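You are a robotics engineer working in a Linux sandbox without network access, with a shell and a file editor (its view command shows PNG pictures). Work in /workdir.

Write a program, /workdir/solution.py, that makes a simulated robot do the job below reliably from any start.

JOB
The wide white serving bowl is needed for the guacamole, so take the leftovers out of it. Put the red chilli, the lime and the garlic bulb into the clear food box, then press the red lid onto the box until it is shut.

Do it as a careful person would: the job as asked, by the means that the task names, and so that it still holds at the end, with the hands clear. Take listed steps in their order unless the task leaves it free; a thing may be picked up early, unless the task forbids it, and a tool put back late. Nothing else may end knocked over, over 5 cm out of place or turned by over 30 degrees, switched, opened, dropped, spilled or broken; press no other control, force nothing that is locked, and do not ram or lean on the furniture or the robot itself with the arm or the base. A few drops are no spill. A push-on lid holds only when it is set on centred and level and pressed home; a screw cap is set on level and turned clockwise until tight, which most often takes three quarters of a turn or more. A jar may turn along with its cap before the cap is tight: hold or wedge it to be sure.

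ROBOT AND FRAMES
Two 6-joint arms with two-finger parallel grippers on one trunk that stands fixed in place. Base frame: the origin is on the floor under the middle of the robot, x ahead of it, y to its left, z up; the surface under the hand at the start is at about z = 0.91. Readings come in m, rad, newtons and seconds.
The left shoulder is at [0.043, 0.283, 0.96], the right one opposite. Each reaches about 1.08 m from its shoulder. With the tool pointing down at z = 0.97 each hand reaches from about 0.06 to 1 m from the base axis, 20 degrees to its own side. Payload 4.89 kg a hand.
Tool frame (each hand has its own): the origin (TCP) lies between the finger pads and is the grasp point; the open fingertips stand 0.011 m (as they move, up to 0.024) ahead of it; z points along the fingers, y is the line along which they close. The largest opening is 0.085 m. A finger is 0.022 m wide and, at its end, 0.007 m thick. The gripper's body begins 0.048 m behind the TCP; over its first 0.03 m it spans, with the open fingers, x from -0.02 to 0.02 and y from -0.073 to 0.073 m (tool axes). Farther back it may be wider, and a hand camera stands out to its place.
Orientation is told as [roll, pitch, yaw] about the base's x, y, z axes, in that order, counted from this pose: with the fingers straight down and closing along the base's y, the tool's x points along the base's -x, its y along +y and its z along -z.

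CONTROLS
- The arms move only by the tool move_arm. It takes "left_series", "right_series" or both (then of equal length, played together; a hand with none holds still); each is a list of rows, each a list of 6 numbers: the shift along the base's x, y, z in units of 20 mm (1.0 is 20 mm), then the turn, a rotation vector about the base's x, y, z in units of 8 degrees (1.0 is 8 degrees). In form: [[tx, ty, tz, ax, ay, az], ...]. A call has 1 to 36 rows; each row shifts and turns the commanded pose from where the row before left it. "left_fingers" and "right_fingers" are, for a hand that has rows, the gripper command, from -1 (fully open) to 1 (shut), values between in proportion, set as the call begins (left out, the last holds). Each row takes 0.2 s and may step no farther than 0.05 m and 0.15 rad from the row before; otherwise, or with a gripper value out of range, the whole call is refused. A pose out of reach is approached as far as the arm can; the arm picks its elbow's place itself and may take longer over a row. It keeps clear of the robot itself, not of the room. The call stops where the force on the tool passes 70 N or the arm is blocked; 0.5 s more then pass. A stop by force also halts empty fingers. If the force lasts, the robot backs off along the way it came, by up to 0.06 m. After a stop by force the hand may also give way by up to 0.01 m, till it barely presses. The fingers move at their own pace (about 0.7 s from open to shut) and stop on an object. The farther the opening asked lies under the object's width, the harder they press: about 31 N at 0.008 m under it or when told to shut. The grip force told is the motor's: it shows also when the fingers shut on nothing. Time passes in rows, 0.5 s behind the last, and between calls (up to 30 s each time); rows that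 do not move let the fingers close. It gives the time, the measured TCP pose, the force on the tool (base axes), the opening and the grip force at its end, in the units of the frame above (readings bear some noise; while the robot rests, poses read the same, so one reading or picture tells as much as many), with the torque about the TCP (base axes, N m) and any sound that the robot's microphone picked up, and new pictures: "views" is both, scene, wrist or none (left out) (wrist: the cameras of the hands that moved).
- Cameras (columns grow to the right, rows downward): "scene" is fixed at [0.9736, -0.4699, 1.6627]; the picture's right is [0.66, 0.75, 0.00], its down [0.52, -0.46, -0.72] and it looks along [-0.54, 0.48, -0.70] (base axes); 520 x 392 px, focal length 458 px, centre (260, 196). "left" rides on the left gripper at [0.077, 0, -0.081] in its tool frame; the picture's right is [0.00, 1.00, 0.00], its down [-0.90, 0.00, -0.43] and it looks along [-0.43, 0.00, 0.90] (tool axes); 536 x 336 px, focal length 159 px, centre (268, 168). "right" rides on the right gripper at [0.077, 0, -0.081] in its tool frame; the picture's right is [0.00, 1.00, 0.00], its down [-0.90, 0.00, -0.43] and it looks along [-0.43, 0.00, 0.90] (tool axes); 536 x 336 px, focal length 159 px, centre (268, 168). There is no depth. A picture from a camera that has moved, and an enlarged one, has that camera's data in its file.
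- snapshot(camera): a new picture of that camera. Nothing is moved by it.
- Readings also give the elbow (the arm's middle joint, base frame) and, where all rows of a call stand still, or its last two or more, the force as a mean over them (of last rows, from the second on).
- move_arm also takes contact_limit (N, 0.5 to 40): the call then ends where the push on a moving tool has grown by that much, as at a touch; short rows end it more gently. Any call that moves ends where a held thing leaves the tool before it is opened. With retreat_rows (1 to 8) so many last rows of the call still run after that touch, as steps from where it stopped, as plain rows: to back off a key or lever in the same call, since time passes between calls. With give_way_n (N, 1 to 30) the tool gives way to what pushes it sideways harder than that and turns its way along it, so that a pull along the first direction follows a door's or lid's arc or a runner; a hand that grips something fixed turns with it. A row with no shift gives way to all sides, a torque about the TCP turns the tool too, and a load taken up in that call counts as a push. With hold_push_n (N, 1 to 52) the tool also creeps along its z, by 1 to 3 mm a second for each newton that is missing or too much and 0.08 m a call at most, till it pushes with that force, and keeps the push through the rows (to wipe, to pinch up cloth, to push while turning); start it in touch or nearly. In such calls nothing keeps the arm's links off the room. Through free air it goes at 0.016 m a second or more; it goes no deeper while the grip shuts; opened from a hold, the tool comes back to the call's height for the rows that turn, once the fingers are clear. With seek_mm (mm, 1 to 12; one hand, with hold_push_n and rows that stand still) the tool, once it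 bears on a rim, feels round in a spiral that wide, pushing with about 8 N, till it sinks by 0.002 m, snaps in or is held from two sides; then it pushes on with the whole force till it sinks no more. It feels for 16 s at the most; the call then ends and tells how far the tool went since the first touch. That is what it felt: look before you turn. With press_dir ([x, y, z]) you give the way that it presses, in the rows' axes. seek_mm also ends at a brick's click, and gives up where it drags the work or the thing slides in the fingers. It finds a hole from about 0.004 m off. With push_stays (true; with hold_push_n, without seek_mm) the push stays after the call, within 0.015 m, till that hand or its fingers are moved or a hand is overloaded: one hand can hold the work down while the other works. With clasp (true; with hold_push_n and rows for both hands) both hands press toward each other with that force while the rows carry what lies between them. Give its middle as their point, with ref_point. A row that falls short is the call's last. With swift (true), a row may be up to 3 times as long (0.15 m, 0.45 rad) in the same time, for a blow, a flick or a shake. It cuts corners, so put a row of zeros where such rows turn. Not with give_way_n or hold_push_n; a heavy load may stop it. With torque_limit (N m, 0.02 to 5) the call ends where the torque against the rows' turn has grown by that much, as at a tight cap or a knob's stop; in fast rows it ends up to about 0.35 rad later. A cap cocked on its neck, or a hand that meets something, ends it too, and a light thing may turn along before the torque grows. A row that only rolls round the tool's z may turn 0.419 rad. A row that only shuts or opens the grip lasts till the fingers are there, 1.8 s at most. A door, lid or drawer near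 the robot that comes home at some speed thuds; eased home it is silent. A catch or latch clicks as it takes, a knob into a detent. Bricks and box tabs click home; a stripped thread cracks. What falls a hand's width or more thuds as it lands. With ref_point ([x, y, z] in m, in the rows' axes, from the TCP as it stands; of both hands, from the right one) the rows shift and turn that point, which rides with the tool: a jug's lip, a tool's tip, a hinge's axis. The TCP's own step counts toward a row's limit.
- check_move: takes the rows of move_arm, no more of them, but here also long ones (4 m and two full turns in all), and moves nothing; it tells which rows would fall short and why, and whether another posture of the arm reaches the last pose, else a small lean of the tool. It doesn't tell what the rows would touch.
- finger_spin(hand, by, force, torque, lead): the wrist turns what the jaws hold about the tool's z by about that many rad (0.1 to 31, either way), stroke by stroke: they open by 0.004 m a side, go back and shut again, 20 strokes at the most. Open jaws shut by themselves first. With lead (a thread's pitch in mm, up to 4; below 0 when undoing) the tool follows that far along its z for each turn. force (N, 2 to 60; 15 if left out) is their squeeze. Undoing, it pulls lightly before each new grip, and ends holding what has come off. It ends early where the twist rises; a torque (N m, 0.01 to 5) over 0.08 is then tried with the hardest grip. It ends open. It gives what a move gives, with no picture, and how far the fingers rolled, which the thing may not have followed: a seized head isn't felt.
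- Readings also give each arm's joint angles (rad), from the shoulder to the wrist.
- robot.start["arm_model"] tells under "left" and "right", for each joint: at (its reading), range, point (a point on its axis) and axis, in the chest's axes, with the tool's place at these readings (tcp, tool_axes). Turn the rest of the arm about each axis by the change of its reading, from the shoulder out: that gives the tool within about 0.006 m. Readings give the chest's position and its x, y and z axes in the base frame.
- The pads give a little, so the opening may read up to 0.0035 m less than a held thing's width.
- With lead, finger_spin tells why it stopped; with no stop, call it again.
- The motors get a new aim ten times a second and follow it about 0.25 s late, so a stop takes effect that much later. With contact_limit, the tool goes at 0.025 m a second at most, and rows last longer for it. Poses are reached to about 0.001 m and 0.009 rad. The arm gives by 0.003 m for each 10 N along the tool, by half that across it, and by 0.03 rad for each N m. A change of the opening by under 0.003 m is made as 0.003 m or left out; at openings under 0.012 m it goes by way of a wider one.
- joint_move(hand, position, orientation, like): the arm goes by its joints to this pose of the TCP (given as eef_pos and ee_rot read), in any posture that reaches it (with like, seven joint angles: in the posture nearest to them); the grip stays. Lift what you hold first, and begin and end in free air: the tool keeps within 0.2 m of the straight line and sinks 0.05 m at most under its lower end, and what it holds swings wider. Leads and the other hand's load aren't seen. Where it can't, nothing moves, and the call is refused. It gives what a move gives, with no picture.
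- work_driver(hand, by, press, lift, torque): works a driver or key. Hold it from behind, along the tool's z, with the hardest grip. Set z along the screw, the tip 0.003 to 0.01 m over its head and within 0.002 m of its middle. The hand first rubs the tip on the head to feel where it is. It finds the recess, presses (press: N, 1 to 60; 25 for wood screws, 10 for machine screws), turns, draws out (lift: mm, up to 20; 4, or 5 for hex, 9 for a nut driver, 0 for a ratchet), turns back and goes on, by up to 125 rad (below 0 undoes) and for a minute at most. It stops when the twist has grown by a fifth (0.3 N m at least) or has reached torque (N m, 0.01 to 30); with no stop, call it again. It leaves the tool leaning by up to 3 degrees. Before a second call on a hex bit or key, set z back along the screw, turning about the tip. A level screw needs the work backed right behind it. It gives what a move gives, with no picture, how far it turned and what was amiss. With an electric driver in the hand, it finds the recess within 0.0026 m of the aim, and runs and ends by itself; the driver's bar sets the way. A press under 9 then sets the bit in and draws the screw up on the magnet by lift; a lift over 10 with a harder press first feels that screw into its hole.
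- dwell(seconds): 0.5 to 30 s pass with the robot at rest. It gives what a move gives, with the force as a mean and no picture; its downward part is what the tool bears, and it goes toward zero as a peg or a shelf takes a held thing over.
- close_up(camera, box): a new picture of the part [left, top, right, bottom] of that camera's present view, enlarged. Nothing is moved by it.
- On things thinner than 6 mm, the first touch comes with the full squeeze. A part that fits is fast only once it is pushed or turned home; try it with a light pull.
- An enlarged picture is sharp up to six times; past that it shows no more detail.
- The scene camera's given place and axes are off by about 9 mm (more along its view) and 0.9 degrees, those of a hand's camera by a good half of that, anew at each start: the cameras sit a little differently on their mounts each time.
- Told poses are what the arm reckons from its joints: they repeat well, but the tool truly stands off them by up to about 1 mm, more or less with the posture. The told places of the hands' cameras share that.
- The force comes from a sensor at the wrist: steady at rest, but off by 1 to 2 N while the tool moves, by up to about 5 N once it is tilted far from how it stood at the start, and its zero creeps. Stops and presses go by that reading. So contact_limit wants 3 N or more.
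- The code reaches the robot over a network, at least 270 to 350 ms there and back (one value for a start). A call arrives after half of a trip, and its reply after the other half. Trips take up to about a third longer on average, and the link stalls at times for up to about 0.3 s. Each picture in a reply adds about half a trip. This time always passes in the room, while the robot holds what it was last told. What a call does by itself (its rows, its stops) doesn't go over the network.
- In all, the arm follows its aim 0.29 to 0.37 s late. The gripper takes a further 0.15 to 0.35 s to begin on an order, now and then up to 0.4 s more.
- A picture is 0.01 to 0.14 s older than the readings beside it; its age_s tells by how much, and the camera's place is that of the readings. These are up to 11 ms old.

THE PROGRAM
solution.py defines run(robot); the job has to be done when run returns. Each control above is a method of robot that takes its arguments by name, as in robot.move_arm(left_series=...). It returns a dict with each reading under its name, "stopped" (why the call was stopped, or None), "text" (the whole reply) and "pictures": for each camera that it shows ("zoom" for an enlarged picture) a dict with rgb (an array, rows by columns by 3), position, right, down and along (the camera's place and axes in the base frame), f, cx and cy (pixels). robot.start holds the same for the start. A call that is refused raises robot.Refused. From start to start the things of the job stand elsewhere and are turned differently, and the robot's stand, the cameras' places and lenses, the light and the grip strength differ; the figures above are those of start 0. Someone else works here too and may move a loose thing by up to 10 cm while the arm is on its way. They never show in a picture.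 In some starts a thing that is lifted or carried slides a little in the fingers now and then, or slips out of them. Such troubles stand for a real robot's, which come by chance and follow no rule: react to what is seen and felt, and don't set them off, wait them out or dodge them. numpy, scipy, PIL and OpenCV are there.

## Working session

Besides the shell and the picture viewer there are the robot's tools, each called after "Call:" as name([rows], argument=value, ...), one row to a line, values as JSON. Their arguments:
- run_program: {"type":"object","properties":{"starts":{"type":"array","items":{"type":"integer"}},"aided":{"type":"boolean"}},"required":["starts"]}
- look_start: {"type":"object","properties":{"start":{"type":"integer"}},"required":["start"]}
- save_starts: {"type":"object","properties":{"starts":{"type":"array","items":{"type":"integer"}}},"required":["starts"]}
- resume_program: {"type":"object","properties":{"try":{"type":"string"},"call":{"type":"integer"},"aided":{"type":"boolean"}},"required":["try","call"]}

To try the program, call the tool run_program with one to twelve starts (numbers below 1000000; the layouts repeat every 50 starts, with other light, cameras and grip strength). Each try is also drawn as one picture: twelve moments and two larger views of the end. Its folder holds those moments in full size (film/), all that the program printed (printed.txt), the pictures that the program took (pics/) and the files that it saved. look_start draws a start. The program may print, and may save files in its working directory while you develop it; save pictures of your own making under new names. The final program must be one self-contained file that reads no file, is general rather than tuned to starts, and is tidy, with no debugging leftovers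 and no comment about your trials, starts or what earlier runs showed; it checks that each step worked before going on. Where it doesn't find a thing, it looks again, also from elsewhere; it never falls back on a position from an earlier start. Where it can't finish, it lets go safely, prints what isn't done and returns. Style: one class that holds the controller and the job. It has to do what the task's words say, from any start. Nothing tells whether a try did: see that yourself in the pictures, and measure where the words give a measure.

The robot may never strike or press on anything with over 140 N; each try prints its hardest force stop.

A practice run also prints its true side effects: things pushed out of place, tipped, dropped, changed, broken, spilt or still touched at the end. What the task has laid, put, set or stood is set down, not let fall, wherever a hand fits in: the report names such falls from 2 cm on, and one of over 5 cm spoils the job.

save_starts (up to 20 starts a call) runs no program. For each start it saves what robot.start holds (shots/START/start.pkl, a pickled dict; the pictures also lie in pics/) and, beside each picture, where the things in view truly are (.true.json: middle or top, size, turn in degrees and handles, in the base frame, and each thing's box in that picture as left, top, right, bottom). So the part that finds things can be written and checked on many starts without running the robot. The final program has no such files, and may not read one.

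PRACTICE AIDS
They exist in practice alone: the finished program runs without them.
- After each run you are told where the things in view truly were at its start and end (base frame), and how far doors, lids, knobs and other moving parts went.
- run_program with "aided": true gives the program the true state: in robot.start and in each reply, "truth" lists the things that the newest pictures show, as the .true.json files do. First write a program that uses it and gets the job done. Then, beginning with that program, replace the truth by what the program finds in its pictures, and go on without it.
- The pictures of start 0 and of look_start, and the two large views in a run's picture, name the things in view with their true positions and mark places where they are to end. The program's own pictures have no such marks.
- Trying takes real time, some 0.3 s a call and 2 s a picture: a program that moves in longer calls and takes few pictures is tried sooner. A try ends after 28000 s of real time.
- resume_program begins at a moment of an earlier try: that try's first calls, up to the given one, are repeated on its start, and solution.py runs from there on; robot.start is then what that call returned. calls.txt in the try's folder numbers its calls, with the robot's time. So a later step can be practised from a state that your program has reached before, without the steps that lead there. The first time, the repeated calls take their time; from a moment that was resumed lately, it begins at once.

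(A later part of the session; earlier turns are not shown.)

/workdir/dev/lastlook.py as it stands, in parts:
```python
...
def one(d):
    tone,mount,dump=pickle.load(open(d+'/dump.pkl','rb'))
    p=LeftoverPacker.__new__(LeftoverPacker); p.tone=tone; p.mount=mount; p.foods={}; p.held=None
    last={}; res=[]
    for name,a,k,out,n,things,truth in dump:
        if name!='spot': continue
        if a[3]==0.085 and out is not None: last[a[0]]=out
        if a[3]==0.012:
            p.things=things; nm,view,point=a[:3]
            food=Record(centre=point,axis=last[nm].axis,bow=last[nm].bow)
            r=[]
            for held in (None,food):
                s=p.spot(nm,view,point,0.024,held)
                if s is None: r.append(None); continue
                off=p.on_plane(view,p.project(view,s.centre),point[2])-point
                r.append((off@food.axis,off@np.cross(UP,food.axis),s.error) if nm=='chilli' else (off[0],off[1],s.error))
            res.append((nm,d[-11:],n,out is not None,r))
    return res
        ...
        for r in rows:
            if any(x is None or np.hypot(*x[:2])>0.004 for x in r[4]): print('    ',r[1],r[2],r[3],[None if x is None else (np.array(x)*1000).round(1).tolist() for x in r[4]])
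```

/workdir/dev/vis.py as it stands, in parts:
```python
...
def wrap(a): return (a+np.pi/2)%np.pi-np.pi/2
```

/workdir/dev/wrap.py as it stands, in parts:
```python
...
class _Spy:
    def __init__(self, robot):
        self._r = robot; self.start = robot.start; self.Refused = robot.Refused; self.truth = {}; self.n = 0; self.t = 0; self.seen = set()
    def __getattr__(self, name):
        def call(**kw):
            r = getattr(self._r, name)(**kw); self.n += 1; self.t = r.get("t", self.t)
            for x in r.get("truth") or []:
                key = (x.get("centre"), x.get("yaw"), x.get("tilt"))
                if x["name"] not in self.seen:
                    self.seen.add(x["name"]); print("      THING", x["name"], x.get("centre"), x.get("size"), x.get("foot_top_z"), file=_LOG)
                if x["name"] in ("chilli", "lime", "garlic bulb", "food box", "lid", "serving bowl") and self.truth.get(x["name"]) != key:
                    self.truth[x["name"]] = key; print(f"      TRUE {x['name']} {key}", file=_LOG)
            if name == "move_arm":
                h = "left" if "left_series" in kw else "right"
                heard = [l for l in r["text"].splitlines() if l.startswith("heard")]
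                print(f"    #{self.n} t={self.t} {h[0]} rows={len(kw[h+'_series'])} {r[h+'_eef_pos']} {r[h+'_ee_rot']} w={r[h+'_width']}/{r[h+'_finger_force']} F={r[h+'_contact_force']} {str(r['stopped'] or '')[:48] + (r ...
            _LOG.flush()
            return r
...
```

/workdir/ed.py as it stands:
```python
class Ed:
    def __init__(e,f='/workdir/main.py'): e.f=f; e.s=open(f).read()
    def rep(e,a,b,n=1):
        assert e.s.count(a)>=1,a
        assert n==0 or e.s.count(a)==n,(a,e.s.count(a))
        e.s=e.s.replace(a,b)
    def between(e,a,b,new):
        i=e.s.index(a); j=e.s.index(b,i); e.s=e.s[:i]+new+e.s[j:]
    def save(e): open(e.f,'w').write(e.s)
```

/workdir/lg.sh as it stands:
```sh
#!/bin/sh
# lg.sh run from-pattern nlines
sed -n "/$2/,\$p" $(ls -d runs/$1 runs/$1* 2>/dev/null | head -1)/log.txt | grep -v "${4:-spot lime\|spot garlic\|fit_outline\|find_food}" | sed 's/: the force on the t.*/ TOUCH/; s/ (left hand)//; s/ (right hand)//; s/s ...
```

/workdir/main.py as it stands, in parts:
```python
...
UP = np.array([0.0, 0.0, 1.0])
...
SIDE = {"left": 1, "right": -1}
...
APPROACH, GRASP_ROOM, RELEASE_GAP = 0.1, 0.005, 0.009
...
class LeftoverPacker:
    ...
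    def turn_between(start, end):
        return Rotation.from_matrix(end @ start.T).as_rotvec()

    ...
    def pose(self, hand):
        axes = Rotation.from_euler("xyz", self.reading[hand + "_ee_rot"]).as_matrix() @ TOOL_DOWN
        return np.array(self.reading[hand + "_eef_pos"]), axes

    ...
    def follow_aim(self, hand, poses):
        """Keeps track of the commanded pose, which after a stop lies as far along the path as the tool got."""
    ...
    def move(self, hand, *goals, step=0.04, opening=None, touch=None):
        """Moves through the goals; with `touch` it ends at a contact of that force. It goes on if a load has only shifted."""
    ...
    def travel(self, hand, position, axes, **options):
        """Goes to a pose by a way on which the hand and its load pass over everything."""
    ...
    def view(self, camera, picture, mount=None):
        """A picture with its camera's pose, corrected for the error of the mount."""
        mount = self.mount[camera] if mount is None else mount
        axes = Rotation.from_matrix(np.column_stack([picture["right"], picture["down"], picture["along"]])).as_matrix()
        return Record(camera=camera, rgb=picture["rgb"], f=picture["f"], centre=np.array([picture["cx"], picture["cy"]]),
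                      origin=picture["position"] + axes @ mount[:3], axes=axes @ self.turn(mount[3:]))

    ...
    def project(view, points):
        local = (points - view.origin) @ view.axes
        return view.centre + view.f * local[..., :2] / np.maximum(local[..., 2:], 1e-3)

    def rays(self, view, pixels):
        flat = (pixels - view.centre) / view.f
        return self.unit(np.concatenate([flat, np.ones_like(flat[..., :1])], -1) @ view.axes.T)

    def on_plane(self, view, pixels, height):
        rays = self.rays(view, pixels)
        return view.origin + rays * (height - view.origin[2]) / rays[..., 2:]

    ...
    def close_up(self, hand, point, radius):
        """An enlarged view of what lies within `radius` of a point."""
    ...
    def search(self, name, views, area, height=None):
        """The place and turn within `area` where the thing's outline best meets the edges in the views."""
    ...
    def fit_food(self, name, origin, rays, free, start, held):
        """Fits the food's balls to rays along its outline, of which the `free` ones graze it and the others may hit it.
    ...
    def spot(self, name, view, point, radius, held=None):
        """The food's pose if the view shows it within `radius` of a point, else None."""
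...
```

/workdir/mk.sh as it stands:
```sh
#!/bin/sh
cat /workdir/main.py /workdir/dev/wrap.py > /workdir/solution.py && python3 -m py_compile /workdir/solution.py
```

```bash
cd /workdir && python3 - <<'EOF'
from ed import Ed
e=Ed()
e.rep('''        """Takes a food up, after a last look that it has not moved; tells whether it is in the hand."""
        food, axes, back = self.foods[name], grasp.axes, APPROACH * grasp.axes[:, 2]
        self.travel(hand, grasp.position - back, axes, opening=grasp.opening)
        seen = self.spot(name, self.close_up(hand, food.centre, 0.08), food.centre, 0.012)
        if seen is None:
            return False
        trim = (seen.centre - food.centre) * (0.5, 0.5, 0)
        food.centre, position = food.centre + trim, grasp.position + trim
''','''        """Takes a food up, after a last look that it has not moved; tells whether it is in the hand.

        If that look missed the food and it has been found at the same place again since, it is only hard to see from there.
        """
        food, position, axes, back = self.foods[name], grasp.position, grasp.axes, APPROACH * grasp.axes[:, 2]
        self.travel(hand, position - back, axes, opening=grasp.opening)
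        seen = self.spot(name, self.close_up(hand, food.centre, 0.08), food.centre, 0.012, food)
        missed_before, self.missed_at = self.missed_at, food.centre if seen is None else np.zeros(3)
        if seen is None and np.linalg.norm(food.centre - missed_before) > 0.006:
            return False
''')
e.rep('''        self.held = None
        self.undone =''','''        self.held = None
        self.missed_at = np.zeros(3)
        self.undone =''')
e.rep('''    def fit_food(self, name, origin, rays, free, start, held):
        """Fits the food's balls to rays along its outline, of which the `free` ones graze it and the others may hit it.

        The food is taken to rest on what is under it or, if it is held, to be near `start`.
''','''    def fit_food(self, name, origin, rays, free, start, expected):
        """Fits the food's balls to rays along its outline, of which the `free` ones graze it and the others may hit it.

        The food is taken to rest on what is under it or, if `start` is its expected pose, to be near that.
''')
e.rep('''            if held:
                prior = [*(0.6''','''            if expected:
                prior = [*(0.6''')
e.rep('''if name == "chilli" and not held:''','''if name == "chilli" and not expected:''')
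e.rep('''    def spot(self, name, view, point, radius, held=None):''','''    def spot(self, name, view, point, radius, expected=None):''')
e.rep('''            for start in starts if held is None else [held]:
                found.append(self.fit_food(name, view.origin, self.rays(view, pixels + 0.5), free, start, held is not None))
        found = [food for food in found if food.error < (0.003 if name == "garlic bulb" else 0.0024) and np.linalg.norm((food.centre - point)[:2]) < radius]
        if held is None:
''','''            for start in starts if expected is None else [expected]:
                found.append(self.fit_food(name, view.origin, self.rays(view, pixels + 0.5), free, start, expected is not None))
        found = [food for food in found if food.error < (0.003 if name == "garlic bulb" else 0.0024)
                 and np.linalg.norm(self.on_plane(view, self.project(view, food.centre), point[2]) - point) < radius]
        if expected is None:
''')
e.save()
EOF
sed -i 's/s=p.spot(nm,view,point,0.024,held)/s=p.spot(nm,view,point,0.012,held)/; s/if any(x is None or np.hypot(\*x\[:2\])>0.004 for x in r\[4\])/if r[4][1] is None or np.hypot(*r[4][1][:2])>0.007/' dev/lastlook.py; OMP_NUM_THREADS=1 python3 dev/lastlook.py; ./lg.sh 062_start30 "^> pack (garlic" 22 "spot lime\|spot chil\|fit_outline\|find_food\|THING\|TRUE serv" | cut -c1-170
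```

```text
== chilli 42 old none 5
  mode 0 none 6 mean [-5.2  0.5  0.9] sd [3.7 0.6 0.3] max [11.8  2.1  1.2]
  mode 1 none 0 mean [-2.   0.3  0.8] sd [1.8 0.5 0.4] max [5.2 1.7 1.4]
== lime 41 old none 0
  mode 0 none 0 mean [-0.1 -0.   0.6] sd [0.6 0.5 0.1] max [1.5 1.2 0.9]
  mode 1 none 0 mean [-0.2  0.   0.5] sd [0.5 0.5 0.1] max [1.5 1.2 0.6]
== garlic bulb 85 old none 3
  mode 0 none 1 mean [-1.9 -0.4  1.4] sd [2.9 1.4 0.6] max [10.5  5.1  2.3]
  mode 1 none 1 mean [-2.1 -0.8  1.2] sd [2.2 1.4 0.5] max [6.9 4.7 2.3]
     060_start19 27 False [None, None]
     062_start27 30 True [[-6.5, 5.1, 0.8], [-5.8, 4.7, 0.7]]
> pack (garlic bulb) #88
#89 t=215.1 l rows=8 [0.5934, 0.1614, 1.1075] [0.0, -0.001, -2.445] w=0.0573/0.1 F=[-0.4, -0.5, 0.5]  
= spot garlic bulb -> {centre=[0.6723, 0.1598, 0.9484] axis=[0.9794, 0.2021, 0.0] bow=[-0.0, 0.0, 0.0] error=0.0007}
= plan_grasp garlic bulb -> {score=-0.0088 position=[0.67, 0.1624, 0.9553] axes=R(h=131.7,z=[0.0, 0.0, -1.0]) opening=0.0760 width=0.0520 room=0.0049}
> pick (garlic bulb,left) #91
#92 t=223.2 l rows=14 [0.6671, 0.1601, 1.0548] [0.0, -0.004, -0.843] w=0.0762/0.1 F=[-0.5, -0.1, 0.6]  
= spot garlic bulb -> {centre=[0.6701, 0.1598, 0.9461] axis=[-0.7567, 0.6538, 0.0] bow=[-0.0, -0.0, 0.0] error=0.0009}
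#94 t=228.5 l rows=19 [0.6661, 0.16, 0.9662] [0.0, -0.004, -0.843] w=0.0762/0.1 F=[-0.6, 0.2, 1.1]  
#95 t=231.0 l rows=8 [0.668, 0.1627, 1.0555] [0.0, -0.004, -0.843] w=0.0762/0.0 F=[-0.3, -0.3, 0.4]  
= pick garlic bulb -> False
#96 t=232.3 l rows=2 [0.6767, 0.1565, 1.1086] [-0.002, 0.002, -0.843] w=0.0762/0.0 F=[-0.5, -0.1, 0.4]  
= spot garlic bulb -> {centre=[0.6708, 0.1601, 0.9472] axis=[0.795, -0.6066, 0.0] bow=[0.0, 0.0, -0.0] error=0.0007}
= plan_grasp garlic bulb -> {score=-0.0088 position=[0.6687, 0.1629, 0.9541] axes=R(h=127.7,z=[0.0, 0.0, -1.0]) opening=0.0760 width=0.0520 room=0.0054}
> pick (garlic bulb,left) #98
#99 t=236.0 l rows=2 [0.6683, 0.1627, 1.054] [-0.002, 0.0, -0.916] w=0.0762/0.0 F=[-0.3, 0.1, 1.1]  
= spot garlic bulb -> {centre=[0.6707, 0.16, 0.946] axis=[-0.7052, 0.709, 0.0] bow=[-0.0, -0.0, 0.0] error=0.0008}
#101 t=241.3 l rows=19 [0.6683, 0.1623, 0.9654] [-0.002, -0.002, -0.916] w=0.0762/0.1 F=[-0.5, 0.2, 0.9]  
#102 t=244.0 l rows=9 [0.6681, 0.1623, 0.9531] [-0.002, -0.002, -0.916] w=0.0762/0.0 F=[-0.6, 0.1, 0.9]  
TRUE garlic bulb ([0.669, 0.164, 0.948], 70.0, 39)
#103 t=245.7 l rows=1 [0.668, 0.1623, 0.9532] [-0.002, -0.002, -0.916] w=0.0579/0.1 F=[-0.6, 0.1, 1.1]  
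#104 t=246.8 l rows=1 [0.668, 0.1623, 0.9532] [-0.002, -0.002, -0.916] w=0.0579/0.0 F=[-0.5, 0.1, 0.9]  
TRUE garlic bulb ([0.668, 0.165, 0.948], 70.0, 39)
```

```bash
cd /workdir && cat > aq.py <<'EOF'
import sys,glob,re
import numpy as np
for d in sorted(glob.glob(f'runs/{sys.argv[1]}_*')):
    L=open(d+'/log.txt').read().splitlines(); out=[]
    for i,l in enumerate(L):
        if '= plan_release' in l:
            over=np.array(eval(re.search(r'over=(\[.*?\])',l)[1]))
            nx=next(x for x in L[i+1:] if x.strip().startswith('#'))
            p=np.array(eval(re.search(r'(\[.*?\])',nx)[1]))
            if np.linalg.norm(p-over)<0.008: out.append(np.round((p-over)*1000,1).tolist())
        if '= plan_tuck' in l and 'over=' in l:
            over=np.array(eval(re.search(r'over=(\[.*?\])',l)[1]))
            nx=next(x for x in L[i+1:] if x.strip().startswith('#'))
            p=np.array(eval(re.search(r'(\[.*?\])',nx)[1]))
            if np.linalg.norm(p-over)<0.008: out.append(np.round((p-over)*1000,1).tolist())
    print(d[5:],' '.join(str(o).replace(' ','') for o in out))
EOF
python3 aq.py 062; ./lg.sh 062_start30 "^> place" 60 "spot \|fit_outline\|find_food\|THING\|TRUE" | cut -c1-150 | sed -n 1,50p
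```

```text
062_start27 [-0.5,-1.4,-1.3] [-0.4,-1.8,-2.1] [-0.9,-2.9,-1.4] [-1.6,-2.8,0.0] [0.1,1.1,0.8]
062_start28 [-0.2,1.3,-1.9] [-0.6,0.6,-2.1] [0.1,0.4,-2.8] [0.0,0.6,0.4] [0.8,2.3,0.3]
062_start29 [-1.6,0.5,-0.6] [-2.2,0.8,-0.8] [-0.8,3.2,-0.9] [-0.1,3.1,-1.0] [0.1,0.1,0.1]
062_start30 [-3.0,-0.6,-0.5] [-2.3,-2.2,-1.1] [-0.4,0.2,-1.7]
062_start31 [-0.5,-0.5,-0.5] [0.2,-0.1,-0.5] [1.6,0.8,-2.0] [1.0,1.1,0.9] [-0.4,0.7,-1.1]
062_start32 [1.6,1.1,0.3] [2.4,1.6,0.1] [2.5,0.9,-0.5] [1.0,-1.3,0.9]
062_start33 [-1.3,-1.6,-1.8] [-1.6,-1.6,-1.8] [-2.7,-0.6,-1.3] [-2.9,-0.4,0.0] [-0.9,-0.3,0.1]
062_start34 [0.2,-0.3,0.6] [1.0,-0.9,-0.5] [2.6,-1.6,-0.5] [1.6,-0.6,0.8] [3.3,-1.0,0.8]
062_start35 [1.9,-0.7,0.6] [1.5,-0.6,-0.2] [2.0,-0.3,1.0] [1.7,-0.9,-0.3] [0.5,-0.8,-0.4]
062_start36 [-0.2,-0.8,-1.9] [0.2,-3.2,-1.3]
062_start37 [-0.7,-1.6,0.5] [-0.7,-1.2,0.0] [1.3,-2.7,0.2] [1.3,-2.3,0.0] [1.5,-3.3,-0.1]
062_start38 [0.1,0.9,-1.2] [-0.2,2.5,-0.5] [0.1,2.3,-1.6] [1.7,2.8,-2.5]
> place () #51
= plan_release  -> {cost=0.0222 position=[0.7046, -0.0573, 0.9585] over=[0.7046, -0.0573, 1.0117] axes=R(h=-100.1,z=[0.14, -0.02, -0.99]) opening=0.02
#52 t=141.9 l rows=7 [0.7111, 0.0297, 1.0787] [0.004, 0.0, 1.398] w=0.0128/14.0 F=[-0.4, 0.2, 0.2]  
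#53 t=143.1 l rows=1 [0.7113, 0.0296, 1.0658] [0.004, 0.0, 1.398] w=0.0128/13.7 F=[-0.2, 0.2, 0.4]  
= plan_release  -> {cost=0.0220 position=[0.7059, -0.0595, 0.9585] over=[0.7059, -0.0595, 1.0117] axes=R(h=-100.8,z=[0.14, -0.03, -0.99]) opening=0.02
#57 t=146.8 l rows=6 [0.7029, -0.0601, 1.0112] [-0.14, -0.004, 1.381] w=0.0128/14.1 F=[-0.3, -0.4, 1.0]  
#59 t=151.1 l rows=14 [0.7034, -0.06, 0.9572] [-0.138, -0.004, 1.381] w=0.0128/14.4 F=[-0.3, -0.1, 1.0]  
#60 t=152.6 l rows=1 [0.7034, -0.0599, 0.9574] [-0.14, -0.002, 1.381] w=0.0221/0.2 F=[-0.2, 0.0, 1.1]  
#61 t=154.7 l rows=6 [0.7031, -0.0598, 1.0109] [-0.14, -0.002, 1.381] w=0.0221/0.0 F=[-0.1, -0.2, 0.6]  
= place  -> True
#62 t=156.8 l rows=6 [0.7135, 0.0279, 1.0661] [0.0, -0.004, 1.379] w=0.0221/0.2 F=[-0.5, -0.1, 0.7]  
> tuck (chilli,0.0040) #64
= plan_tuck chilli -> {cost=0.9693 way=[-0.9829, 0.1839, 0.0] over=[0.7241, -0.0396, 1.015] start=[0.7241, -0.0396, 0.9554] end=[0.6996, -0.035, 0.955
= plan_tuck chilli -> {cost=1.0106 way=[0.9829, -0.1839, -0.0] over=[0.6867, -0.0326, 1.0145] start=[0.6867, -0.0326, 0.9676] end=[0.7134, -0.0376, 0.
= tuck chilli -> False
= pack chilli -> None
> pack (lime) #64
#65 t=161.2 l rows=9 [0.6477, 0.2552, 1.1072] [0.0, -0.004, 1.379] w=0.0221/0.0 F=[-0.4, -0.4, 0.2]  
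= plan_grasp lime -> {score=-0.0085 position=[0.6704, 0.2103, 0.9517] axes=R(h=-116.3,z=[0.27, -0.06, -0.96]) opening=0.0741 width=0.0501 room=0.0070}
> pick (lime,left) #67
#68 t=166.2 l rows=6 [0.6407, 0.2147, 1.0464] [-0.269, -0.071, 1.11] w=0.0742/0.1 F=[-0.1, -0.7, 0.7]  
#70 t=171.3 l rows=19 [0.6648, 0.2101, 0.962] [-0.269, -0.071, 1.11] w=0.0742/0.1 F=[-0.5, -0.7, 1.4]  
#71 t=174.1 l rows=9 [0.6681, 0.2096, 0.9506] [-0.269, -0.071, 1.11] w=0.0742/0.1 F=[-0.5, -0.9, 1.4]  
#72 t=175.6 l rows=1 [0.6681, 0.2097, 0.9507] [-0.269, -0.071, 1.11] w=0.0525/0.0 F=[-0.4, -1.0, 1.5]  
#73 t=176.7 l rows=1 [0.6681, 0.2097, 0.9507] [-0.269, -0.071, 1.11] w=0.0525/0.0 F=[-0.5, -0.6, 1.6]  
#74 t=178.4 l rows=1 [0.6679, 0.2097, 0.9514] [-0.27, -0.071, 1.11] w=0.0477/17.3 F=[-0.7, -0.5, 4.0]  
#75 t=181.1 l rows=9 [0.641, 0.2148, 1.0464] [-0.269, -0.071, 1.11] w=0.0477/17.4 F=[-0.4, -0.5, 0.1]  
= pick lime -> True
> place () #75
= plan_release  -> {cost=0.0347 position=[0.6926, -0.0383, 0.9649] over=[0.6926, -0.0383, 1.0247] axes=R(h=-22.7,z=[0.42, -0.36, -0.83]) opening=0.056
#76 t=190.8 l rows=32 [0.6503, -0.0525, 1.0791] [0.002, -0.004, -2.731] w=0.0477/16.8 F=[-0.7, 0.4, 0.0]  
#77 t=191.9 l rows=1 [0.6502, -0.0523, 1.0655] [0.002, -0.002, -2.738] w=0.0477/16.6 F=[-0.3, 0.2, 0.3]  
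= plan_release  -> {cost=0.0343 position=[0.688, -0.0386, 0.9657] over=[0.688, -0.0386, 1.0246] axes=R(h=-10.6,z=[0.55, -0.1, -0.83]) opening=0.0567 f
#81 t=200.0 l rows=12 [0.6857, -0.0408, 1.0235] [-0.003, 0.588, 2.956] w=0.0477/16.9 F=[-0.8, -1.3, 1.1]  
#83 t=204.6 l rows=15 [0.6855, -0.0406, 0.9646] [-0.002, 0.588, 2.956] w=0.0477/17.1 F=[-0.6, -1.6, 1.1]  
#84 t=206.1 l rows=1 [0.6854, -0.0406, 0.9649] [-0.002, 0.588, 2.956] w=0.0573/0.1 F=[-1.0, -1.7, 1.7]  
#85 t=208.2 l rows=6 [0.685, -0.0404, 1.0238] [-0.002, 0.588, 2.956] w=0.0573/0.0 F=[-0.4, -1.7, 1.1]  
= place  -> True
#86 t=211.3 l rows=11 [0.6504, -0.0518, 1.0657] [0.002, -0.002, -2.739] w=0.0573/0.1 F=[-0.2, 0.2, 0.7]  
> tuck (lime,0.0040) #88
= tuck lime -> False
= pack lime -> None
> pack (garlic bulb) #88
#89 t=215.1 l rows=8 [0.5934, 0.1614, 1.1075] [0.0, -0.001, -2.445] w=0.0573/0.1 F=[-0.4, -0.5, 0.5]  
= plan_grasp garlic bulb -> {score=-0.0088 position=[0.67, 0.1624, 0.9553] axes=R(h=131.7,z=[0.0, 0.0, -1.0]) opening=0.0760 width=0.0520 room=0.0049}
> pick (garlic bulb,left) #91
#92 t=223.2 l rows=14 [0.6671, 0.1601, 1.0548] [0.0, -0.004, -0.843] w=0.0762/0.1 F=[-0.5, -0.1, 0.6]  
#94 t=228.5 l rows=19 [0.6661, 0.16, 0.9662] [0.0, -0.004, -0.843] w=0.0762/0.1 F=[-0.6, 0.2, 1.1]  
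#95 t=231.0 l rows=8 [0.668, 0.1627, 1.0555] [0.0, -0.004, -0.843] w=0.0762/0.0 F=[-0.3, -0.3, 0.4]  
= pick garlic bulb -> False
```

```bash
cd /workdir && head -c 1500 runs/062_start30/calls.txt; echo; sed -n 14,16p runs/062_start30/calls.txt | cut -c1-600
```

```text
1 3.0 s move_arm
2 3.3 s snapshot
3 3.8 s snapshot
4 6.9 s move_arm
5 7.2 s snapshot
6 7.7 s snapshot
7 10.7 s move_arm
8 11.0 s snapshot
9 11.5 s snapshot
10 19.1 s move_arm
11 19.4 s close_up
12 19.9 s close_up
13 39.4 s move_arm
14 42.9 s move_arm
15 43.3 s close_up
16 48.2 s move_arm
17 50.9 s move_arm
18 52.3 s move_arm
19 53.4 s move_arm
20 55.5 s move_arm
21 58.3 s move_arm
22 62.4 s move_arm
23 67.8 s move_arm
24 69.2 s move_arm
25 72.0 s move_arm
26 74.1 s move_arm
27 74.4 s close_up
28 74.9 s close_up
29 85.1 s move_arm
30 85.5 s close_up
31 90.4 s move_arm
32 93.1 s move_arm
33 94.8 s move_arm
34 95.9 s move_arm
35 98.0 s move_arm
36 100.7 s move_arm
37 104.5 s move_arm
38 109.5 s move_arm
39 111.0 s move_arm
40 113.6 s move_arm
41 115.5 s move_arm
42 115.8 s close_up
43 116.3 s close_up
44 124.5 s move_arm
45 124.8 s close_up
46 129.8 s move_arm
47 132.6 s move_arm
48 134.1 s move_arm
49 135.2 s move_arm
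50 136.8 s move_arm
51 139.5 s move_arm
52 141.9 s move_arm
53 143.1 s move_arm
54 143.4 s close_up
55 143.9 s close_up
56 144.4 s close_up
57 146.8 s move_arm
58 147.2 s close_up
59 151.1 s move_arm
60 152.6 s move_arm
61 154.7 s move_arm
62 156.8 s move_arm
63 157.2 s close_up
64 157.6 s close_up
65 161.2 s move_arm
66 161.6 s close_up
67 162.1 s close_up
68 166.2 s move_arm
69 166.4 s close_up
70 171.3 s move_arm
71 174.1 s move_arm
72 175.6 s move_arm
73 176.7 s move_arm
74 178.4 s move_arm
75 181.1 s move_arm
76 190.8 s move_arm
77 191.9 s move_arm
78 192.3 s
14 42.9 s move_arm
15 43.3 s close_up
16 48.2 s move_arm
```

```bash
cd /workdir && python3 - <<'EOF'
from ed import Ed
e=Ed('/workdir/dev/wrap.py')
e.rep('''                heard = [l''','''                now = np.array(r[h+'_eef_pos']); was = self.last.get(h, np.array(self.start[h+'_eef_pos']))
                err = np.round((now - was - 0.02 * np.array(kw[h+'_series'])[:, :3].sum(0)) * 1000, 1).tolist()
                self.last = {s: np.array(r[s+'_eef_pos']) for s in SIDE}
                heard = [l''')
e.rep('''{heard or ''}", file=_LOG)''','''{heard or ''} E={err}", file=_LOG)''')
e.rep('self.seen = set()','self.seen = set(); self.last = {}')
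e.save()
EOF
./mk.sh
```

```text
(no output)
```

Call:
run_program(starts=[38,30], aided=true)

```text
start 38: the program ran to its end; ended at 306 s after 134 calls; force stops 0; side effects: none; picture: runs/063_start38/film.png
truly, at the start (base frame, m): chilli middle [0.694, 0.254, 0.928], turned -108.0 degrees; food box middle [0.468, -0.132, 0.94], turned 97.0 degrees; lime middle [0.665, 0.277, 0.941], turned -34.0 degrees; garlic bulb middle [0.645, 0.233, 0.948], turned -41.0 degrees; lid middle [0.63, -0.216, 0.918], turned -90.0 degrees; serving bowl middle [0.69, 0.25, 0.96], turned -90.0 degrees
truly, at the end (base frame, m): chilli middle [0.49, -0.127, 0.923], turned -76.0 degrees; food box middle [0.468, -0.133, 0.94], turned 98.0 degrees; lime middle [0.468, -0.165, 0.939], turned -151.0 degrees; garlic bulb middle [0.46, -0.106, 0.944], turned -2.0 degrees; potato masher middle [0.71, 0.62, 0.94], turned -90.0 degrees
sim time 305.4 calls 134

start 30: the program ran to its end; ended at 313 s after 140 calls; force stops 0; side effects: none; picture: runs/063_start30/film.png
truly, at the start (base frame, m): chilli middle [0.644, 0.204, 0.928], turned -108.0 degrees; food box middle [0.706, -0.027, 0.94], turned -101.0 degrees; lime middle [0.615, 0.227, 0.941], turned -34.0 degrees; garlic bulb middle [0.595, 0.183, 0.948], turned -41.0 degrees; serving bowl middle [0.64, 0.2, 0.96], turned -90.0 degrees; lid middle [0.58, -0.283, 0.918], turned -90.0 degrees
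truly, at the end (base frame, m): chilli middle [0.727, -0.033, 0.923], turned -100.0 degrees; food box middle [0.704, -0.027, 0.94], turned -100.0 degrees; lime middle [0.696, -0.057, 0.94], turned -19.0 degrees; garlic bulb middle [0.703, 0.004, 0.94], turned -27.0 degrees; potato masher middle [0.66, 0.57, 0.94], turned -90.0 degrees; fork middle [0.74, 0.57, 0.921], turned -90.0 degrees
sim time 313.1 calls 140
```

```bash
cd /workdir && python3 - <<'EOF'
import re,numpy as np
for run in ('063_start30',):
    acc=np.zeros(3)
    for l in open(f'runs/{run}/log.txt'):
        m=re.match(r'\s*#(\d+) t=\S+ (\w) rows=(\d+).* F=(\[.*?\]) (.*) E=(\[.*\])',l)
        if m and m[2]=='l' and int(m[1])<100:
            e=np.array(eval(m[6])); stop=bool(m[5].strip())
            acc=np.zeros(3) if stop else acc+e
            print(m[1],m[3],'STOP' if stop else e.tolist(),acc.round(1).tolist(),end=' | ')
            if int(m[1])%3==0: print()
EOF
```

```text
1 11 [-0.2, -0.1, -0.4] [-0.2, -0.1, -0.4] | 4 10 [-0.3, -0.2, 0.4] [-0.5, -0.3, 0.0] | 7 10 [0.2, 0.1, 0.5] [-0.3, -0.2, 0.5] | 10 5 [0.6, -0.2, -0.4] [0.3, -0.4, 0.1] | 14 10 [-0.3, 0.1, -0.2] [0.0, -0.3, -0.1] | 16 19 [-0.3, 0.4, 0.1] [-0.3, 0.1, -0.0] | 17 9 [-0.4, 0.6, -0.5] [-0.7, 0.7, -0.5] | 18 1 [0.1, -0.1, 0.1] [-0.6, 0.6, -0.4] | 
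19 1 [0.0, 0.0, 0.0] [-0.6, 0.6, -0.4] | 20 1 [0.0, 0.0, 0.3] [-0.6, 0.6, -0.1] | 21 9 [-0.5, -0.2, -0.1] [-1.1, 0.4, -0.2] | 
22 16 [1.0, 0.2, 0.4] [-0.1, 0.6, 0.2] | 23 21 STOP [0.0, 0.0, 0.0] | 24 1 [-0.1, 0.0, 0.0] [-0.1, 0.0, 0.0] | 
25 9 [-0.6, 1.2, -0.3] [-0.7, 1.2, -0.3] | 26 6 [-0.1, -0.4, -0.3] [-0.8, 0.8, -0.6] | 29 25 [0.7, 0.2, 1.2] [-0.1, 1.0, 0.6] | 31 19 [0.0, 0.0, -1.1] [-0.1, 1.0, -0.5] | 32 9 [0.0, -0.1, 0.1] [-0.1, 0.9, -0.4] | 33 1 [-0.1, 0.0, 0.0] [-0.2, 0.9, -0.4] | 
34 1 [0.0, 0.0, 0.0] [-0.2, 0.9, -0.4] | 35 1 [-0.1, 0.0, 0.3] [-0.3, 0.9, -0.1] | 36 9 [0.3, -0.3, -0.5] [0.0, 0.6, -0.6] | 
37 9 [0.2, 1.0, -0.6] [0.2, 1.6, -1.2] | 38 21 STOP [0.0, 0.0, 0.0] | 39 1 [0.0, 0.0, -0.1] [0.0, 0.0, -0.1] | 
40 9 [-0.6, 0.1, -0.2] [-0.6, 0.1, -0.3] | 41 2 [0.3, 0.3, 0.7] [-0.3, 0.4, 0.4] | 44 9 [0.6, 0.3, -0.2] [0.3, 0.7, 0.2] | 46 19 [-0.1, 0.1, -0.2] [0.2, 0.8, -0.0] | 47 9 [-0.3, -0.1, -0.4] [-0.1, 0.7, -0.4] | 48 1 [0.0, 0.0, 0.1] [-0.1, 0.7, -0.3] | 
49 1 [0.0, 0.0, 0.0] [-0.1, 0.7, -0.3] | 50 1 [0.0, 0.0, 0.0] [-0.1, 0.7, -0.3] | 51 9 [0.1, -0.1, -0.4] [0.0, 0.6, -0.7] | 
52 7 [-0.6, 0.2, -0.3] [-0.6, 0.8, -1.0] | 53 1 [0.0, 0.0, 0.4] [-0.6, 0.8, -0.6] | 57 6 [0.6, -0.4, -0.0] [0.0, 0.4, -0.6] | 
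59 15 [0.3, 0.1, 0.9] [0.3, 0.5, 0.3] | 60 1 [0.0, 0.0, 0.0] [0.3, 0.5, 0.3] | 
61 6 [-0.5, 0.4, -0.2] [-0.2, 0.9, 0.1] | 62 5 [-0.3, 0.2, 0.5] [-0.5, 1.1, 0.6] | 65 8 [0.2, -0.4, -0.4] [-0.3, 0.7, 0.2] | 68 17 [0.1, 0.6, -0.3] [-0.2, 1.3, -0.1] | 70 19 [0.1, -0.1, -1.3] [-0.1, 1.2, -1.4] | 71 9 [0.4, -0.3, 0.2] [0.3, 0.9, -1.2] | 72 1 [0.0, 0.0, 0.0] [0.3, 0.9, -1.2] | 
73 1 [0.0, 0.0, 0.0] [0.3, 0.9, -1.2] | 74 1 [0.1, 0.1, 0.4] [0.4, 1.0, -0.8] | 75 9 [-0.8, 0.0, 0.1] [-0.4, 1.0, -0.7] | 
76 10 [-0.1, -0.5, -0.9] [-0.5, 0.5, -1.6] | 77 1 [-0.1, 0.1, 1.0] [-0.6, 0.6, -0.6] | 81 10 [0.0, 0.4, 0.1] [-0.6, 1.0, -0.5] | 
83 15 [0.7, 0.1, 0.6] [0.1, 1.1, 0.1] | 84 1 [-1.2, 0.2, -1.2] [-1.1, 1.3, -1.1] | 
85 6 [0.5, 0.2, 0.5] [-0.6, 1.5, -0.6] | 86 6 [-0.2, 0.1, -1.2] [-0.8, 1.6, -1.8] | 89 4 [0.1, -0.3, 0.9] [-0.7, 1.3, -0.9] | 90 16 [0.4, -0.1, -0.6] [-0.3, 1.2, -1.5] | 
91 11 [-0.5, -0.1, 0.1] [-0.8, 1.1, -1.4] | 92 1 [0.1, -0.1, 0.2] [-0.7, 1.0, -1.2] | 93 5 [-0.2, 0.1, -0.0] [-0.9, 1.1, -1.2] | 
94 4 [-0.4, -0.1, -0.8] [-1.3, 1.0, -2.0] | 97 8 [0.3, -0.3, 0.2] [-1.0, 0.7, -1.8] | 
```

```bash
cd /workdir && python3 - <<'EOF'
from ed import Ed
e=Ed()
e.between('''    def follow_aim(self, hand, poses):''','''    def move(self, hand, *goals''','''    def follow_aim(self, hand, poses):
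        """Keeps the commanded pose from drifting off the measured one; tells whether the hand came to the path's end."""
        (position, axes), (goal, goal_axes) = self.pose(hand), poses[-1]
        miss, twist = np.linalg.norm(goal - position), np.linalg.norm(self.turn_between(goal_axes, axes))
        self.aim[hand] = (goal if miss < 0.0012 else position, goal_axes if twist < 0.012 else axes)
        return miss < 0.005 and twist < 0.03

''')
e.rep('self.follow_aim(hand, poses) for hand, poses in parts.items()','self.follow_aim(hand, poses[-1]) for hand, poses in parts.items()')
e.rep('def follow_aim(self, hand, poses):','def follow_aim(self, hand, end):')
e.rep('self.pose(hand), poses[-1]\n','self.pose(hand), end\n')
e.between('''    def trim(self, hand, tolerance):''','''    def travel(self''','')
e.rep('''        self.trim(hand, 0.0015)
''','''        self.move(hand, (position + 0.001 * UP, axes))
''')
e.save()
EOF
grep -n "trim" main.py; sed -n '/def follow_aim/,/def travel/p' main.py
```

```text
    def follow_aim(self, hand, end):
        """Keeps the commanded pose from drifting off the measured one; tells whether the hand came to the path's end."""
        (position, axes), (goal, goal_axes) = self.pose(hand), end
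        miss, twist = np.linalg.norm(goal - position), np.linalg.norm(self.turn_between(goal_axes, axes))
        self.aim[hand] = (goal if miss < 0.0012 else position, goal_axes if twist < 0.012 else axes)
        return miss < 0.005 and twist < 0.03

    def move(self, hand, *goals, step=0.04, opening=None, touch=None):
        """Moves through the goals; with `touch` it ends at a contact of that force. It goes on if a load has only shifted."""
        options = {} if touch is None else {"contact_limit": touch}
        if opening is not None:
            options[hand + "_fingers"] = float(np.clip(1 - 2 * opening / MAX_OPENING, -1, 1))
        for _ in range(3):
            poses = self.path(hand, goals, step)
            if self.play({hand: poses}, **options):
                return True
            if "held thing" not in (self.reading["stopped"] or "") or not self.still_holding():
                break
            goals = poses[1 + np.argmin([self.apart(pose, self.aim[hand]) for pose in poses[:-1]]):]
        return False

    def shift(self, hand, offset, **options):
        return self.move(hand, (self.aim[hand][0] + offset, self.aim[hand][1]), **options)

    def set_fingers(self, hand, opening):
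        self.move(hand, self.aim[hand], opening=opening)

    def travel(self, hand, position, axes, **options):
```

```bash
cd /workdir && python3 - <<'EOF'
import re,collections
s=open('main.py').read(); L=s.splitlines()
print(collections.Counter(min(len(l)//10*10,170) for l in L if len(l)>=120))
keys=set(re.findall(r'[(,] ?(\w+)=',' '.join(l for l in L if 'Record(' in l)))
print([k for k in keys if not re.search(r'\.'+k+r'\b',s)])
for m in re.findall(r'def (\w+)',s):
    if len(re.findall(r'\b'+m+r'\b',s))<2: print('unused',m)
for c in set(re.findall(r'\b[A-Z][A-Z_]{2,}\b',s)):
    if len(re.findall(r'\b'+c+r'\b',s))<2: print('const',c)
EOF
python3 -m pyflakes main.py 2>&1 | head; python3 -c "import black" 2>&1; ./mk.sh
```

```text
Counter({120: 50, 130: 25, 140: 22, 150: 9, 160: 2})
['perch', 'local']
unused __init__
const TM_CCOEFF_NORMED
const INTER_LINEAR
const MORPH_ELLIPSE
python3.13: No module named pyflakes
Traceback (most recent call last):
  File "<string>", line 1, in <module>
    import black
ModuleNotFoundError: No module named 'black'
```

Call:
run_program(starts=[139,141,142,143,144,145,146,147,148,149,102,105], aided=true)

```text
start 139: the program ran to its end; ended at 351 s after 149 calls; force stops 0; side effects: none; picture: runs/064_start139/film.png
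truly, at the start (base frame, m): chilli middle [0.694, 0.254, 0.928], turned -108.0 degrees; food box middle [0.549, -0.051, 0.94], turned 13.0 degrees; lime middle [0.665, 0.277, 0.941], turned -34.0 degrees; garlic bulb middle [0.645, 0.233, 0.948], turned -41.0 degrees; lid middle [0.63, -0.242, 0.918], turned -90.0 degrees
truly, at the end (base frame, m): chilli middle [0.552, -0.07, 0.921], turned -163.0 degrees; food box middle [0.549, -0.051, 0.94], turned 13.0 degrees; lime middle [0.514, -0.049, 0.937], turned -123.0 degrees; garlic bulb middle [0.566, -0.036, 0.942], turned 45.0 degrees; potato masher middle [0.71, 0.62, 0.94], turned -90.0 degrees
truly, parts that move: third worktop cupboard drawer slides from 0 (shut) to 340 (open) mm: 0 at the start, 0 to 0 on the way, 0 at the end; fourth worktop cupboard drawer slides from 0 (shut) to 340 (open) mm: 0 at the start, 0 to 0 on the way, 0 at the end
sim time 350.6 calls 149

start 141: the program ran to its end; ended at 311 s after 138 calls; force stops 0; side effects: none; picture: runs/064_start141/film.png
truly, at the start (base frame, m): chilli middle [0.694, 0.154, 0.928], turned -108.0 degrees; food box middle [0.484, -0.071, 0.94], turned -35.0 degrees; lime middle [0.665, 0.177, 0.941], turned -34.0 degrees; garlic bulb middle [0.645, 0.133, 0.948], turned -41.0 degrees; lid middle [0.588, -0.26, 0.918], turned -90.0 degrees; serving bowl middle [0.69, 0.15, 0.96], turned -90.0 degrees
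truly, at the end (base frame, m): chilli middle [0.463, -0.084, 0.922], turned 145.0 degrees; food box middle [0.478, -0.065, 0.94], turned -35.0 degrees; lime middle [0.46, -0.045, 0.938], turned -131.0 degrees; garlic bulb middle [0.506, -0.08, 0.941], turned -140.0 degrees; potato masher middle [0.71, 0.52, 0.94], turned -90.0 degrees
sim time 310.8 calls 138

start 142: the program ran to its end; ended at 295 s after 134 calls; force stops 0; side effects: none; picture: runs/064_start142/film.png
truly, at the start (base frame, m): chilli middle [0.694, 0.254, 0.928], turned -108.0 degrees; food box middle [0.643, 0.018, 0.94], turned 27.0 degrees; lime middle [0.665, 0.277, 0.941], turned -34.0 degrees; garlic bulb middle [0.645, 0.233, 0.948], turned -41.0 degrees; lid middle [0.63, -0.195, 0.918], turned -90.0 degrees; serving bowl middle [0.69, 0.25, 0.96], turned -90.0 degrees
truly, at the end (base frame, m): chilli middle [0.658, -0.002, 0.921], turned -147.0 degrees; food box middle [0.644, 0.018, 0.94], turned 27.0 degrees; lime middle [0.612, 0.006, 0.938], turned 115.0 degrees; garlic bulb middle [0.683, 0.035, 0.943], turned 115.0 degrees; potato masher middle [0.71, 0.62, 0.94], turned -90.0 degrees
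sim time 295.1 calls 134

start 143: the program ran to its end; ended at 403 s after 174 calls; force stops 0; side effects: none; picture: runs/064_start143/film.png
truly, at the start (base frame, m): chilli middle [0.644, 0.154, 0.928], turned -108.0 degrees; food box middle [0.743, -0.103, 0.94], turned 74.0 degrees; lime middle [0.615, 0.177, 0.941], turned -34.0 degrees; garlic bulb middle [0.595, 0.133, 0.948], turned -41.0 degrees; lid middle [0.522, -0.26, 0.918], turned -90.0 degrees; serving bowl middle [0.64, 0.15, 0.96], turned -90.0 degrees; black phone middle [0.778, -0.304, 0.914], turned -85.0 degrees
truly, at the end (base frame, m): chilli middle [0.722, -0.09, 0.923], turned 72.0 degrees; food box middle [0.744, -0.099, 0.94], turned 74.0 degrees; lime middle [0.758, -0.075, 0.937], turned 4.0 degrees; garlic bulb middle [0.743, -0.131, 0.94], turned 157.0 degrees; potato masher middle [0.66, 0.52, 0.94], turned -90.0 degrees; fork middle [0.74, 0.52, 0.921], turned -90.0 degrees
sim time 402.6 calls 174

start 144: the program ran to its end; ended at 286 s after 134 calls; force stops 0; side effects: none; picture: runs/064_start144/film.png
truly, at the start (base frame, m): chilli middle [0.644, 0.204, 0.928], turned -108.0 degrees; food box middle [0.443, -0.111, 0.94], turned 112.0 degrees; lime middle [0.615, 0.227, 0.941], turned -34.0 degrees; garlic bulb middle [0.595, 0.183, 0.948], turned -41.0 degrees; lid middle [0.58, -0.396, 0.918], turned -90.0 degrees; serving bowl middle [0.64, 0.2, 0.96], turned -90.0 degrees
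truly, at the end (base frame, m): chilli middle [0.42, -0.115, 0.923], turned 117.0 degrees; food box middle [0.44, -0.104, 0.94], turned 113.0 degrees; lime middle [0.435, -0.076, 0.937], turned 16.0 degrees; garlic bulb middle [0.456, -0.122, 0.94], turned -164.0 degrees; potato masher middle [0.66, 0.57, 0.94], turned -90.0 degrees; fork middle [0.74, 0.57, 0.921], turned -90.0 degrees; tomato middle [0.72, 0.764, 0.935], turned -90.0 degrees
sim time 286.2 calls 134

start 145: the program ran to its end; ended at 360 s after 146 calls; force stops 0; side effects: none; picture: runs/064_start145/film.png
truly, at the start (base frame, m): chilli middle [0.694, 0.154, 0.928], turned -108.0 degrees; food box middle [0.77, -0.101, 0.94], turned 93.0 degrees; lime middle [0.665, 0.177, 0.941], turned -34.0 degrees; garlic bulb middle [0.645, 0.133, 0.948], turned -41.0 degrees; serving bowl middle [0.69, 0.15, 0.96], turned -90.0 degrees; lid middle [0.63, -0.231, 0.918], turned -90.0 degrees
truly, at the end (base frame, m): chilli middle [0.792, -0.098, 0.923], turned -80.0 degrees; food box middle [0.771, -0.103, 0.94], turned 93.0 degrees; lime middle [0.767, -0.138, 0.938], turned -162.0 degrees; garlic bulb middle [0.763, -0.09, 0.94], turned -40.0 degrees; potato masher middle [0.71, 0.52, 0.94], turned -90.0 degrees
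sim time 359.7 calls 146

start 146: the program ran to its end; ended at 352 s after 149 calls; force stops 0; side effects: none; picture: runs/064_start146/film.png
truly, at the start (base frame, m): chilli middle [0.694, 0.204, 0.928], turned -108.0 degrees; food box middle [0.689, -0.079, 0.94], turned -59.0 degrees; lime middle [0.665, 0.227, 0.941], turned -34.0 degrees; garlic bulb middle [0.645, 0.183, 0.948], turned -41.0 degrees; lid middle [0.506, -0.21, 0.918], turned -90.0 degrees; serving bowl middle [0.69, 0.2, 0.96], turned -90.0 degrees; black phone middle [0.828, -0.254, 0.914], turned -85.0 degrees
truly, at the end (base frame, m): chilli middle [0.705, -0.061, 0.921], turned -52.0 degrees; food box middle [0.69, -0.079, 0.94], turned -59.0 degrees; lime middle [0.705, -0.109, 0.938], turned -21.0 degrees; garlic bulb middle [0.671, -0.061, 0.94], turned 13.0 degrees; potato masher middle [0.71, 0.57, 0.94], turned -90.0 degrees
sim time 351.9 calls 149

start 147: the program ran to its end; ended at 313 s after 134 calls; force stops 0; side effects: none; picture: runs/064_start147/film.png
truly, at the start (base frame, m): chilli middle [0.744, 0.204, 0.928], turned -108.0 degrees; food box middle [0.538, -0.003, 0.94], turned -94.0 degrees; lime middle [0.715, 0.227, 0.941], turned -34.0 degrees; garlic bulb middle [0.695, 0.183, 0.948], turned -41.0 degrees; lid middle [0.598, -0.21, 0.918], turned -90.0 degrees
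truly, at the end (base frame, m): chilli middle [0.558, -0.007, 0.923], turned -87.0 degrees; food box middle [0.536, -0.009, 0.94], turned -93.0 degrees; lime middle [0.529, -0.036, 0.938], turned -179.0 degrees; garlic bulb middle [0.534, 0.018, 0.943], turned -32.0 degrees; potato masher middle [0.76, 0.57, 0.94], turned -90.0 degrees
truly, parts that move: fourth worktop cupboard drawer slides from 0 (shut) to 340 (open) mm: 0 at the start, 0 to 0 on the way, 0 at the end; third worktop cupboard drawer slides from 0 (shut) to 340 (open) mm: 0 at the start, 0 to 0 on the way, 0 at the end
sim time 313.0 calls 134

start 148: the program ran to its end; ended at 310 s after 134 calls; force stops 0; side effects: none; picture: runs/064_start148/film.png
truly, at the start (base frame, m): chilli middle [0.694, 0.204, 0.928], turned -108.0 degrees; food box middle [0.657, -0.081, 0.94], turned 30.0 degrees; lime middle [0.665, 0.227, 0.941], turned -34.0 degrees; garlic bulb middle [0.645, 0.183, 0.948], turned -41.0 degrees; lid middle [0.63, -0.368, 0.918], turned -90.0 degrees; serving bowl middle [0.69, 0.2, 0.96], turned -90.0 degrees
truly, at the end (base frame, m): chilli middle [0.668, -0.102, 0.92], turned -149.0 degrees; food box middle [0.657, -0.08, 0.94], turned 30.0 degrees; lime middle [0.63, -0.089, 0.937], turned 121.0 degrees; garlic bulb middle [0.694, -0.062, 0.944], turned 99.0 degrees; potato masher middle [0.71, 0.57, 0.94], turned -90.0 degrees
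truly, parts that move: fourth worktop cupboard drawer slides from 0 (shut) to 340 (open) mm: 0 at the start, 0 to 0 on the way, 0 at the end; third worktop cupboard drawer slides from 0 (shut) to 340 (open) mm: 0 at the start, 0 to 0 on the way, 0 at the end
sim time 309.4 calls 134

start 149: the program ran to its end; ended at 312 s after 141 calls; force stops 0; side effects: none; picture: runs/064_start149/film.png
truly, at the start (base frame, m): chilli middle [0.694, 0.204, 0.928], turned -108.0 degrees; food box middle [0.648, -0.111, 0.94], turned 105.0 degrees; lime middle [0.665, 0.227, 0.941], turned -34.0 degrees; garlic bulb middle [0.645, 0.183, 0.948], turned -41.0 degrees; lid middle [0.63, -0.326, 0.918], turned -90.0 degrees
truly, at the end (base frame, m): chilli middle [0.674, -0.106, 0.921], turned -72.0 degrees; food box middle [0.651, -0.111, 0.94], turned 106.0 degrees; lime middle [0.654, -0.146, 0.94], turned -157.0 degrees; garlic bulb middle [0.64, -0.095, 0.94], turned -18.0 degrees; potato masher middle [0.71, 0.57, 0.94], turned -90.0 degrees
truly, parts that move: fourth worktop cupboard drawer slides from 0 (shut) to 340 (open) mm: 0 at the start, 0 to 0 on the way, 0 at the end; third worktop cupboard drawer slides from 0 (shut) to 340 (open) mm: 0 at the start, 0 to 0 on the way, 0 at the end
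sim time 311.7 calls 141

start 102: the program ran to its end; ended at 313 s after 134 calls; force stops 0; side effects: none; picture: runs/064_start102/film.png
truly, at the start (base frame, m): chilli middle [0.644, 0.204, 0.928], turned -108.0 degrees; food box middle [0.488, -0.173, 0.94], turned -56.0 degrees; lime middle [0.615, 0.227, 0.941], turned -34.0 degrees; garlic bulb middle [0.595, 0.183, 0.948], turned -41.0 degrees; serving bowl middle [0.64, 0.2, 0.96], turned -90.0 degrees
truly, at the end (base frame, m): chilli middle [0.468, -0.183, 0.926], turned 125.0 degrees; food box middle [0.488, -0.17, 0.94], turned -56.0 degrees; lime middle [0.476, -0.14, 0.939], turned -155.0 degrees; garlic bulb middle [0.506, -0.183, 0.94], turned -153.0 degrees; potato masher middle [0.66, 0.57, 0.94], turned -90.0 degrees; fork middle [0.74, 0.57, 0.921], turned -90.0 degrees; tomato middle [0.72, 0.769, 0.935], turned -90.0 degrees
sim time 312.4 calls 134

start 105: the program ran to its end; ended at 326 s after 137 calls; force stops 0; side effects: none; picture: runs/064_start105/film.png
truly, at the start (base frame, m): chilli middle [0.694, 0.154, 0.928], turned -108.0 degrees; food box middle [0.734, -0.108, 0.94], turned 20.0 degrees; lime middle [0.665, 0.177, 0.941], turned -34.0 degrees; garlic bulb middle [0.645, 0.133, 0.948], turned -41.0 degrees; lid middle [0.577, -0.26, 0.918], turned -90.0 degrees
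truly, at the end (base frame, m): chilli middle [0.744, -0.128, 0.922], turned -153.0 degrees; food box middle [0.733, -0.109, 0.94], turned 20.0 degrees; lime middle [0.701, -0.114, 0.937], turned 132.0 degrees; garlic bulb middle [0.753, -0.098, 0.943], turned -82.0 degrees; potato masher middle [0.71, 0.52, 0.94], turned -90.0 degrees
sim time 325.8 calls 137
```

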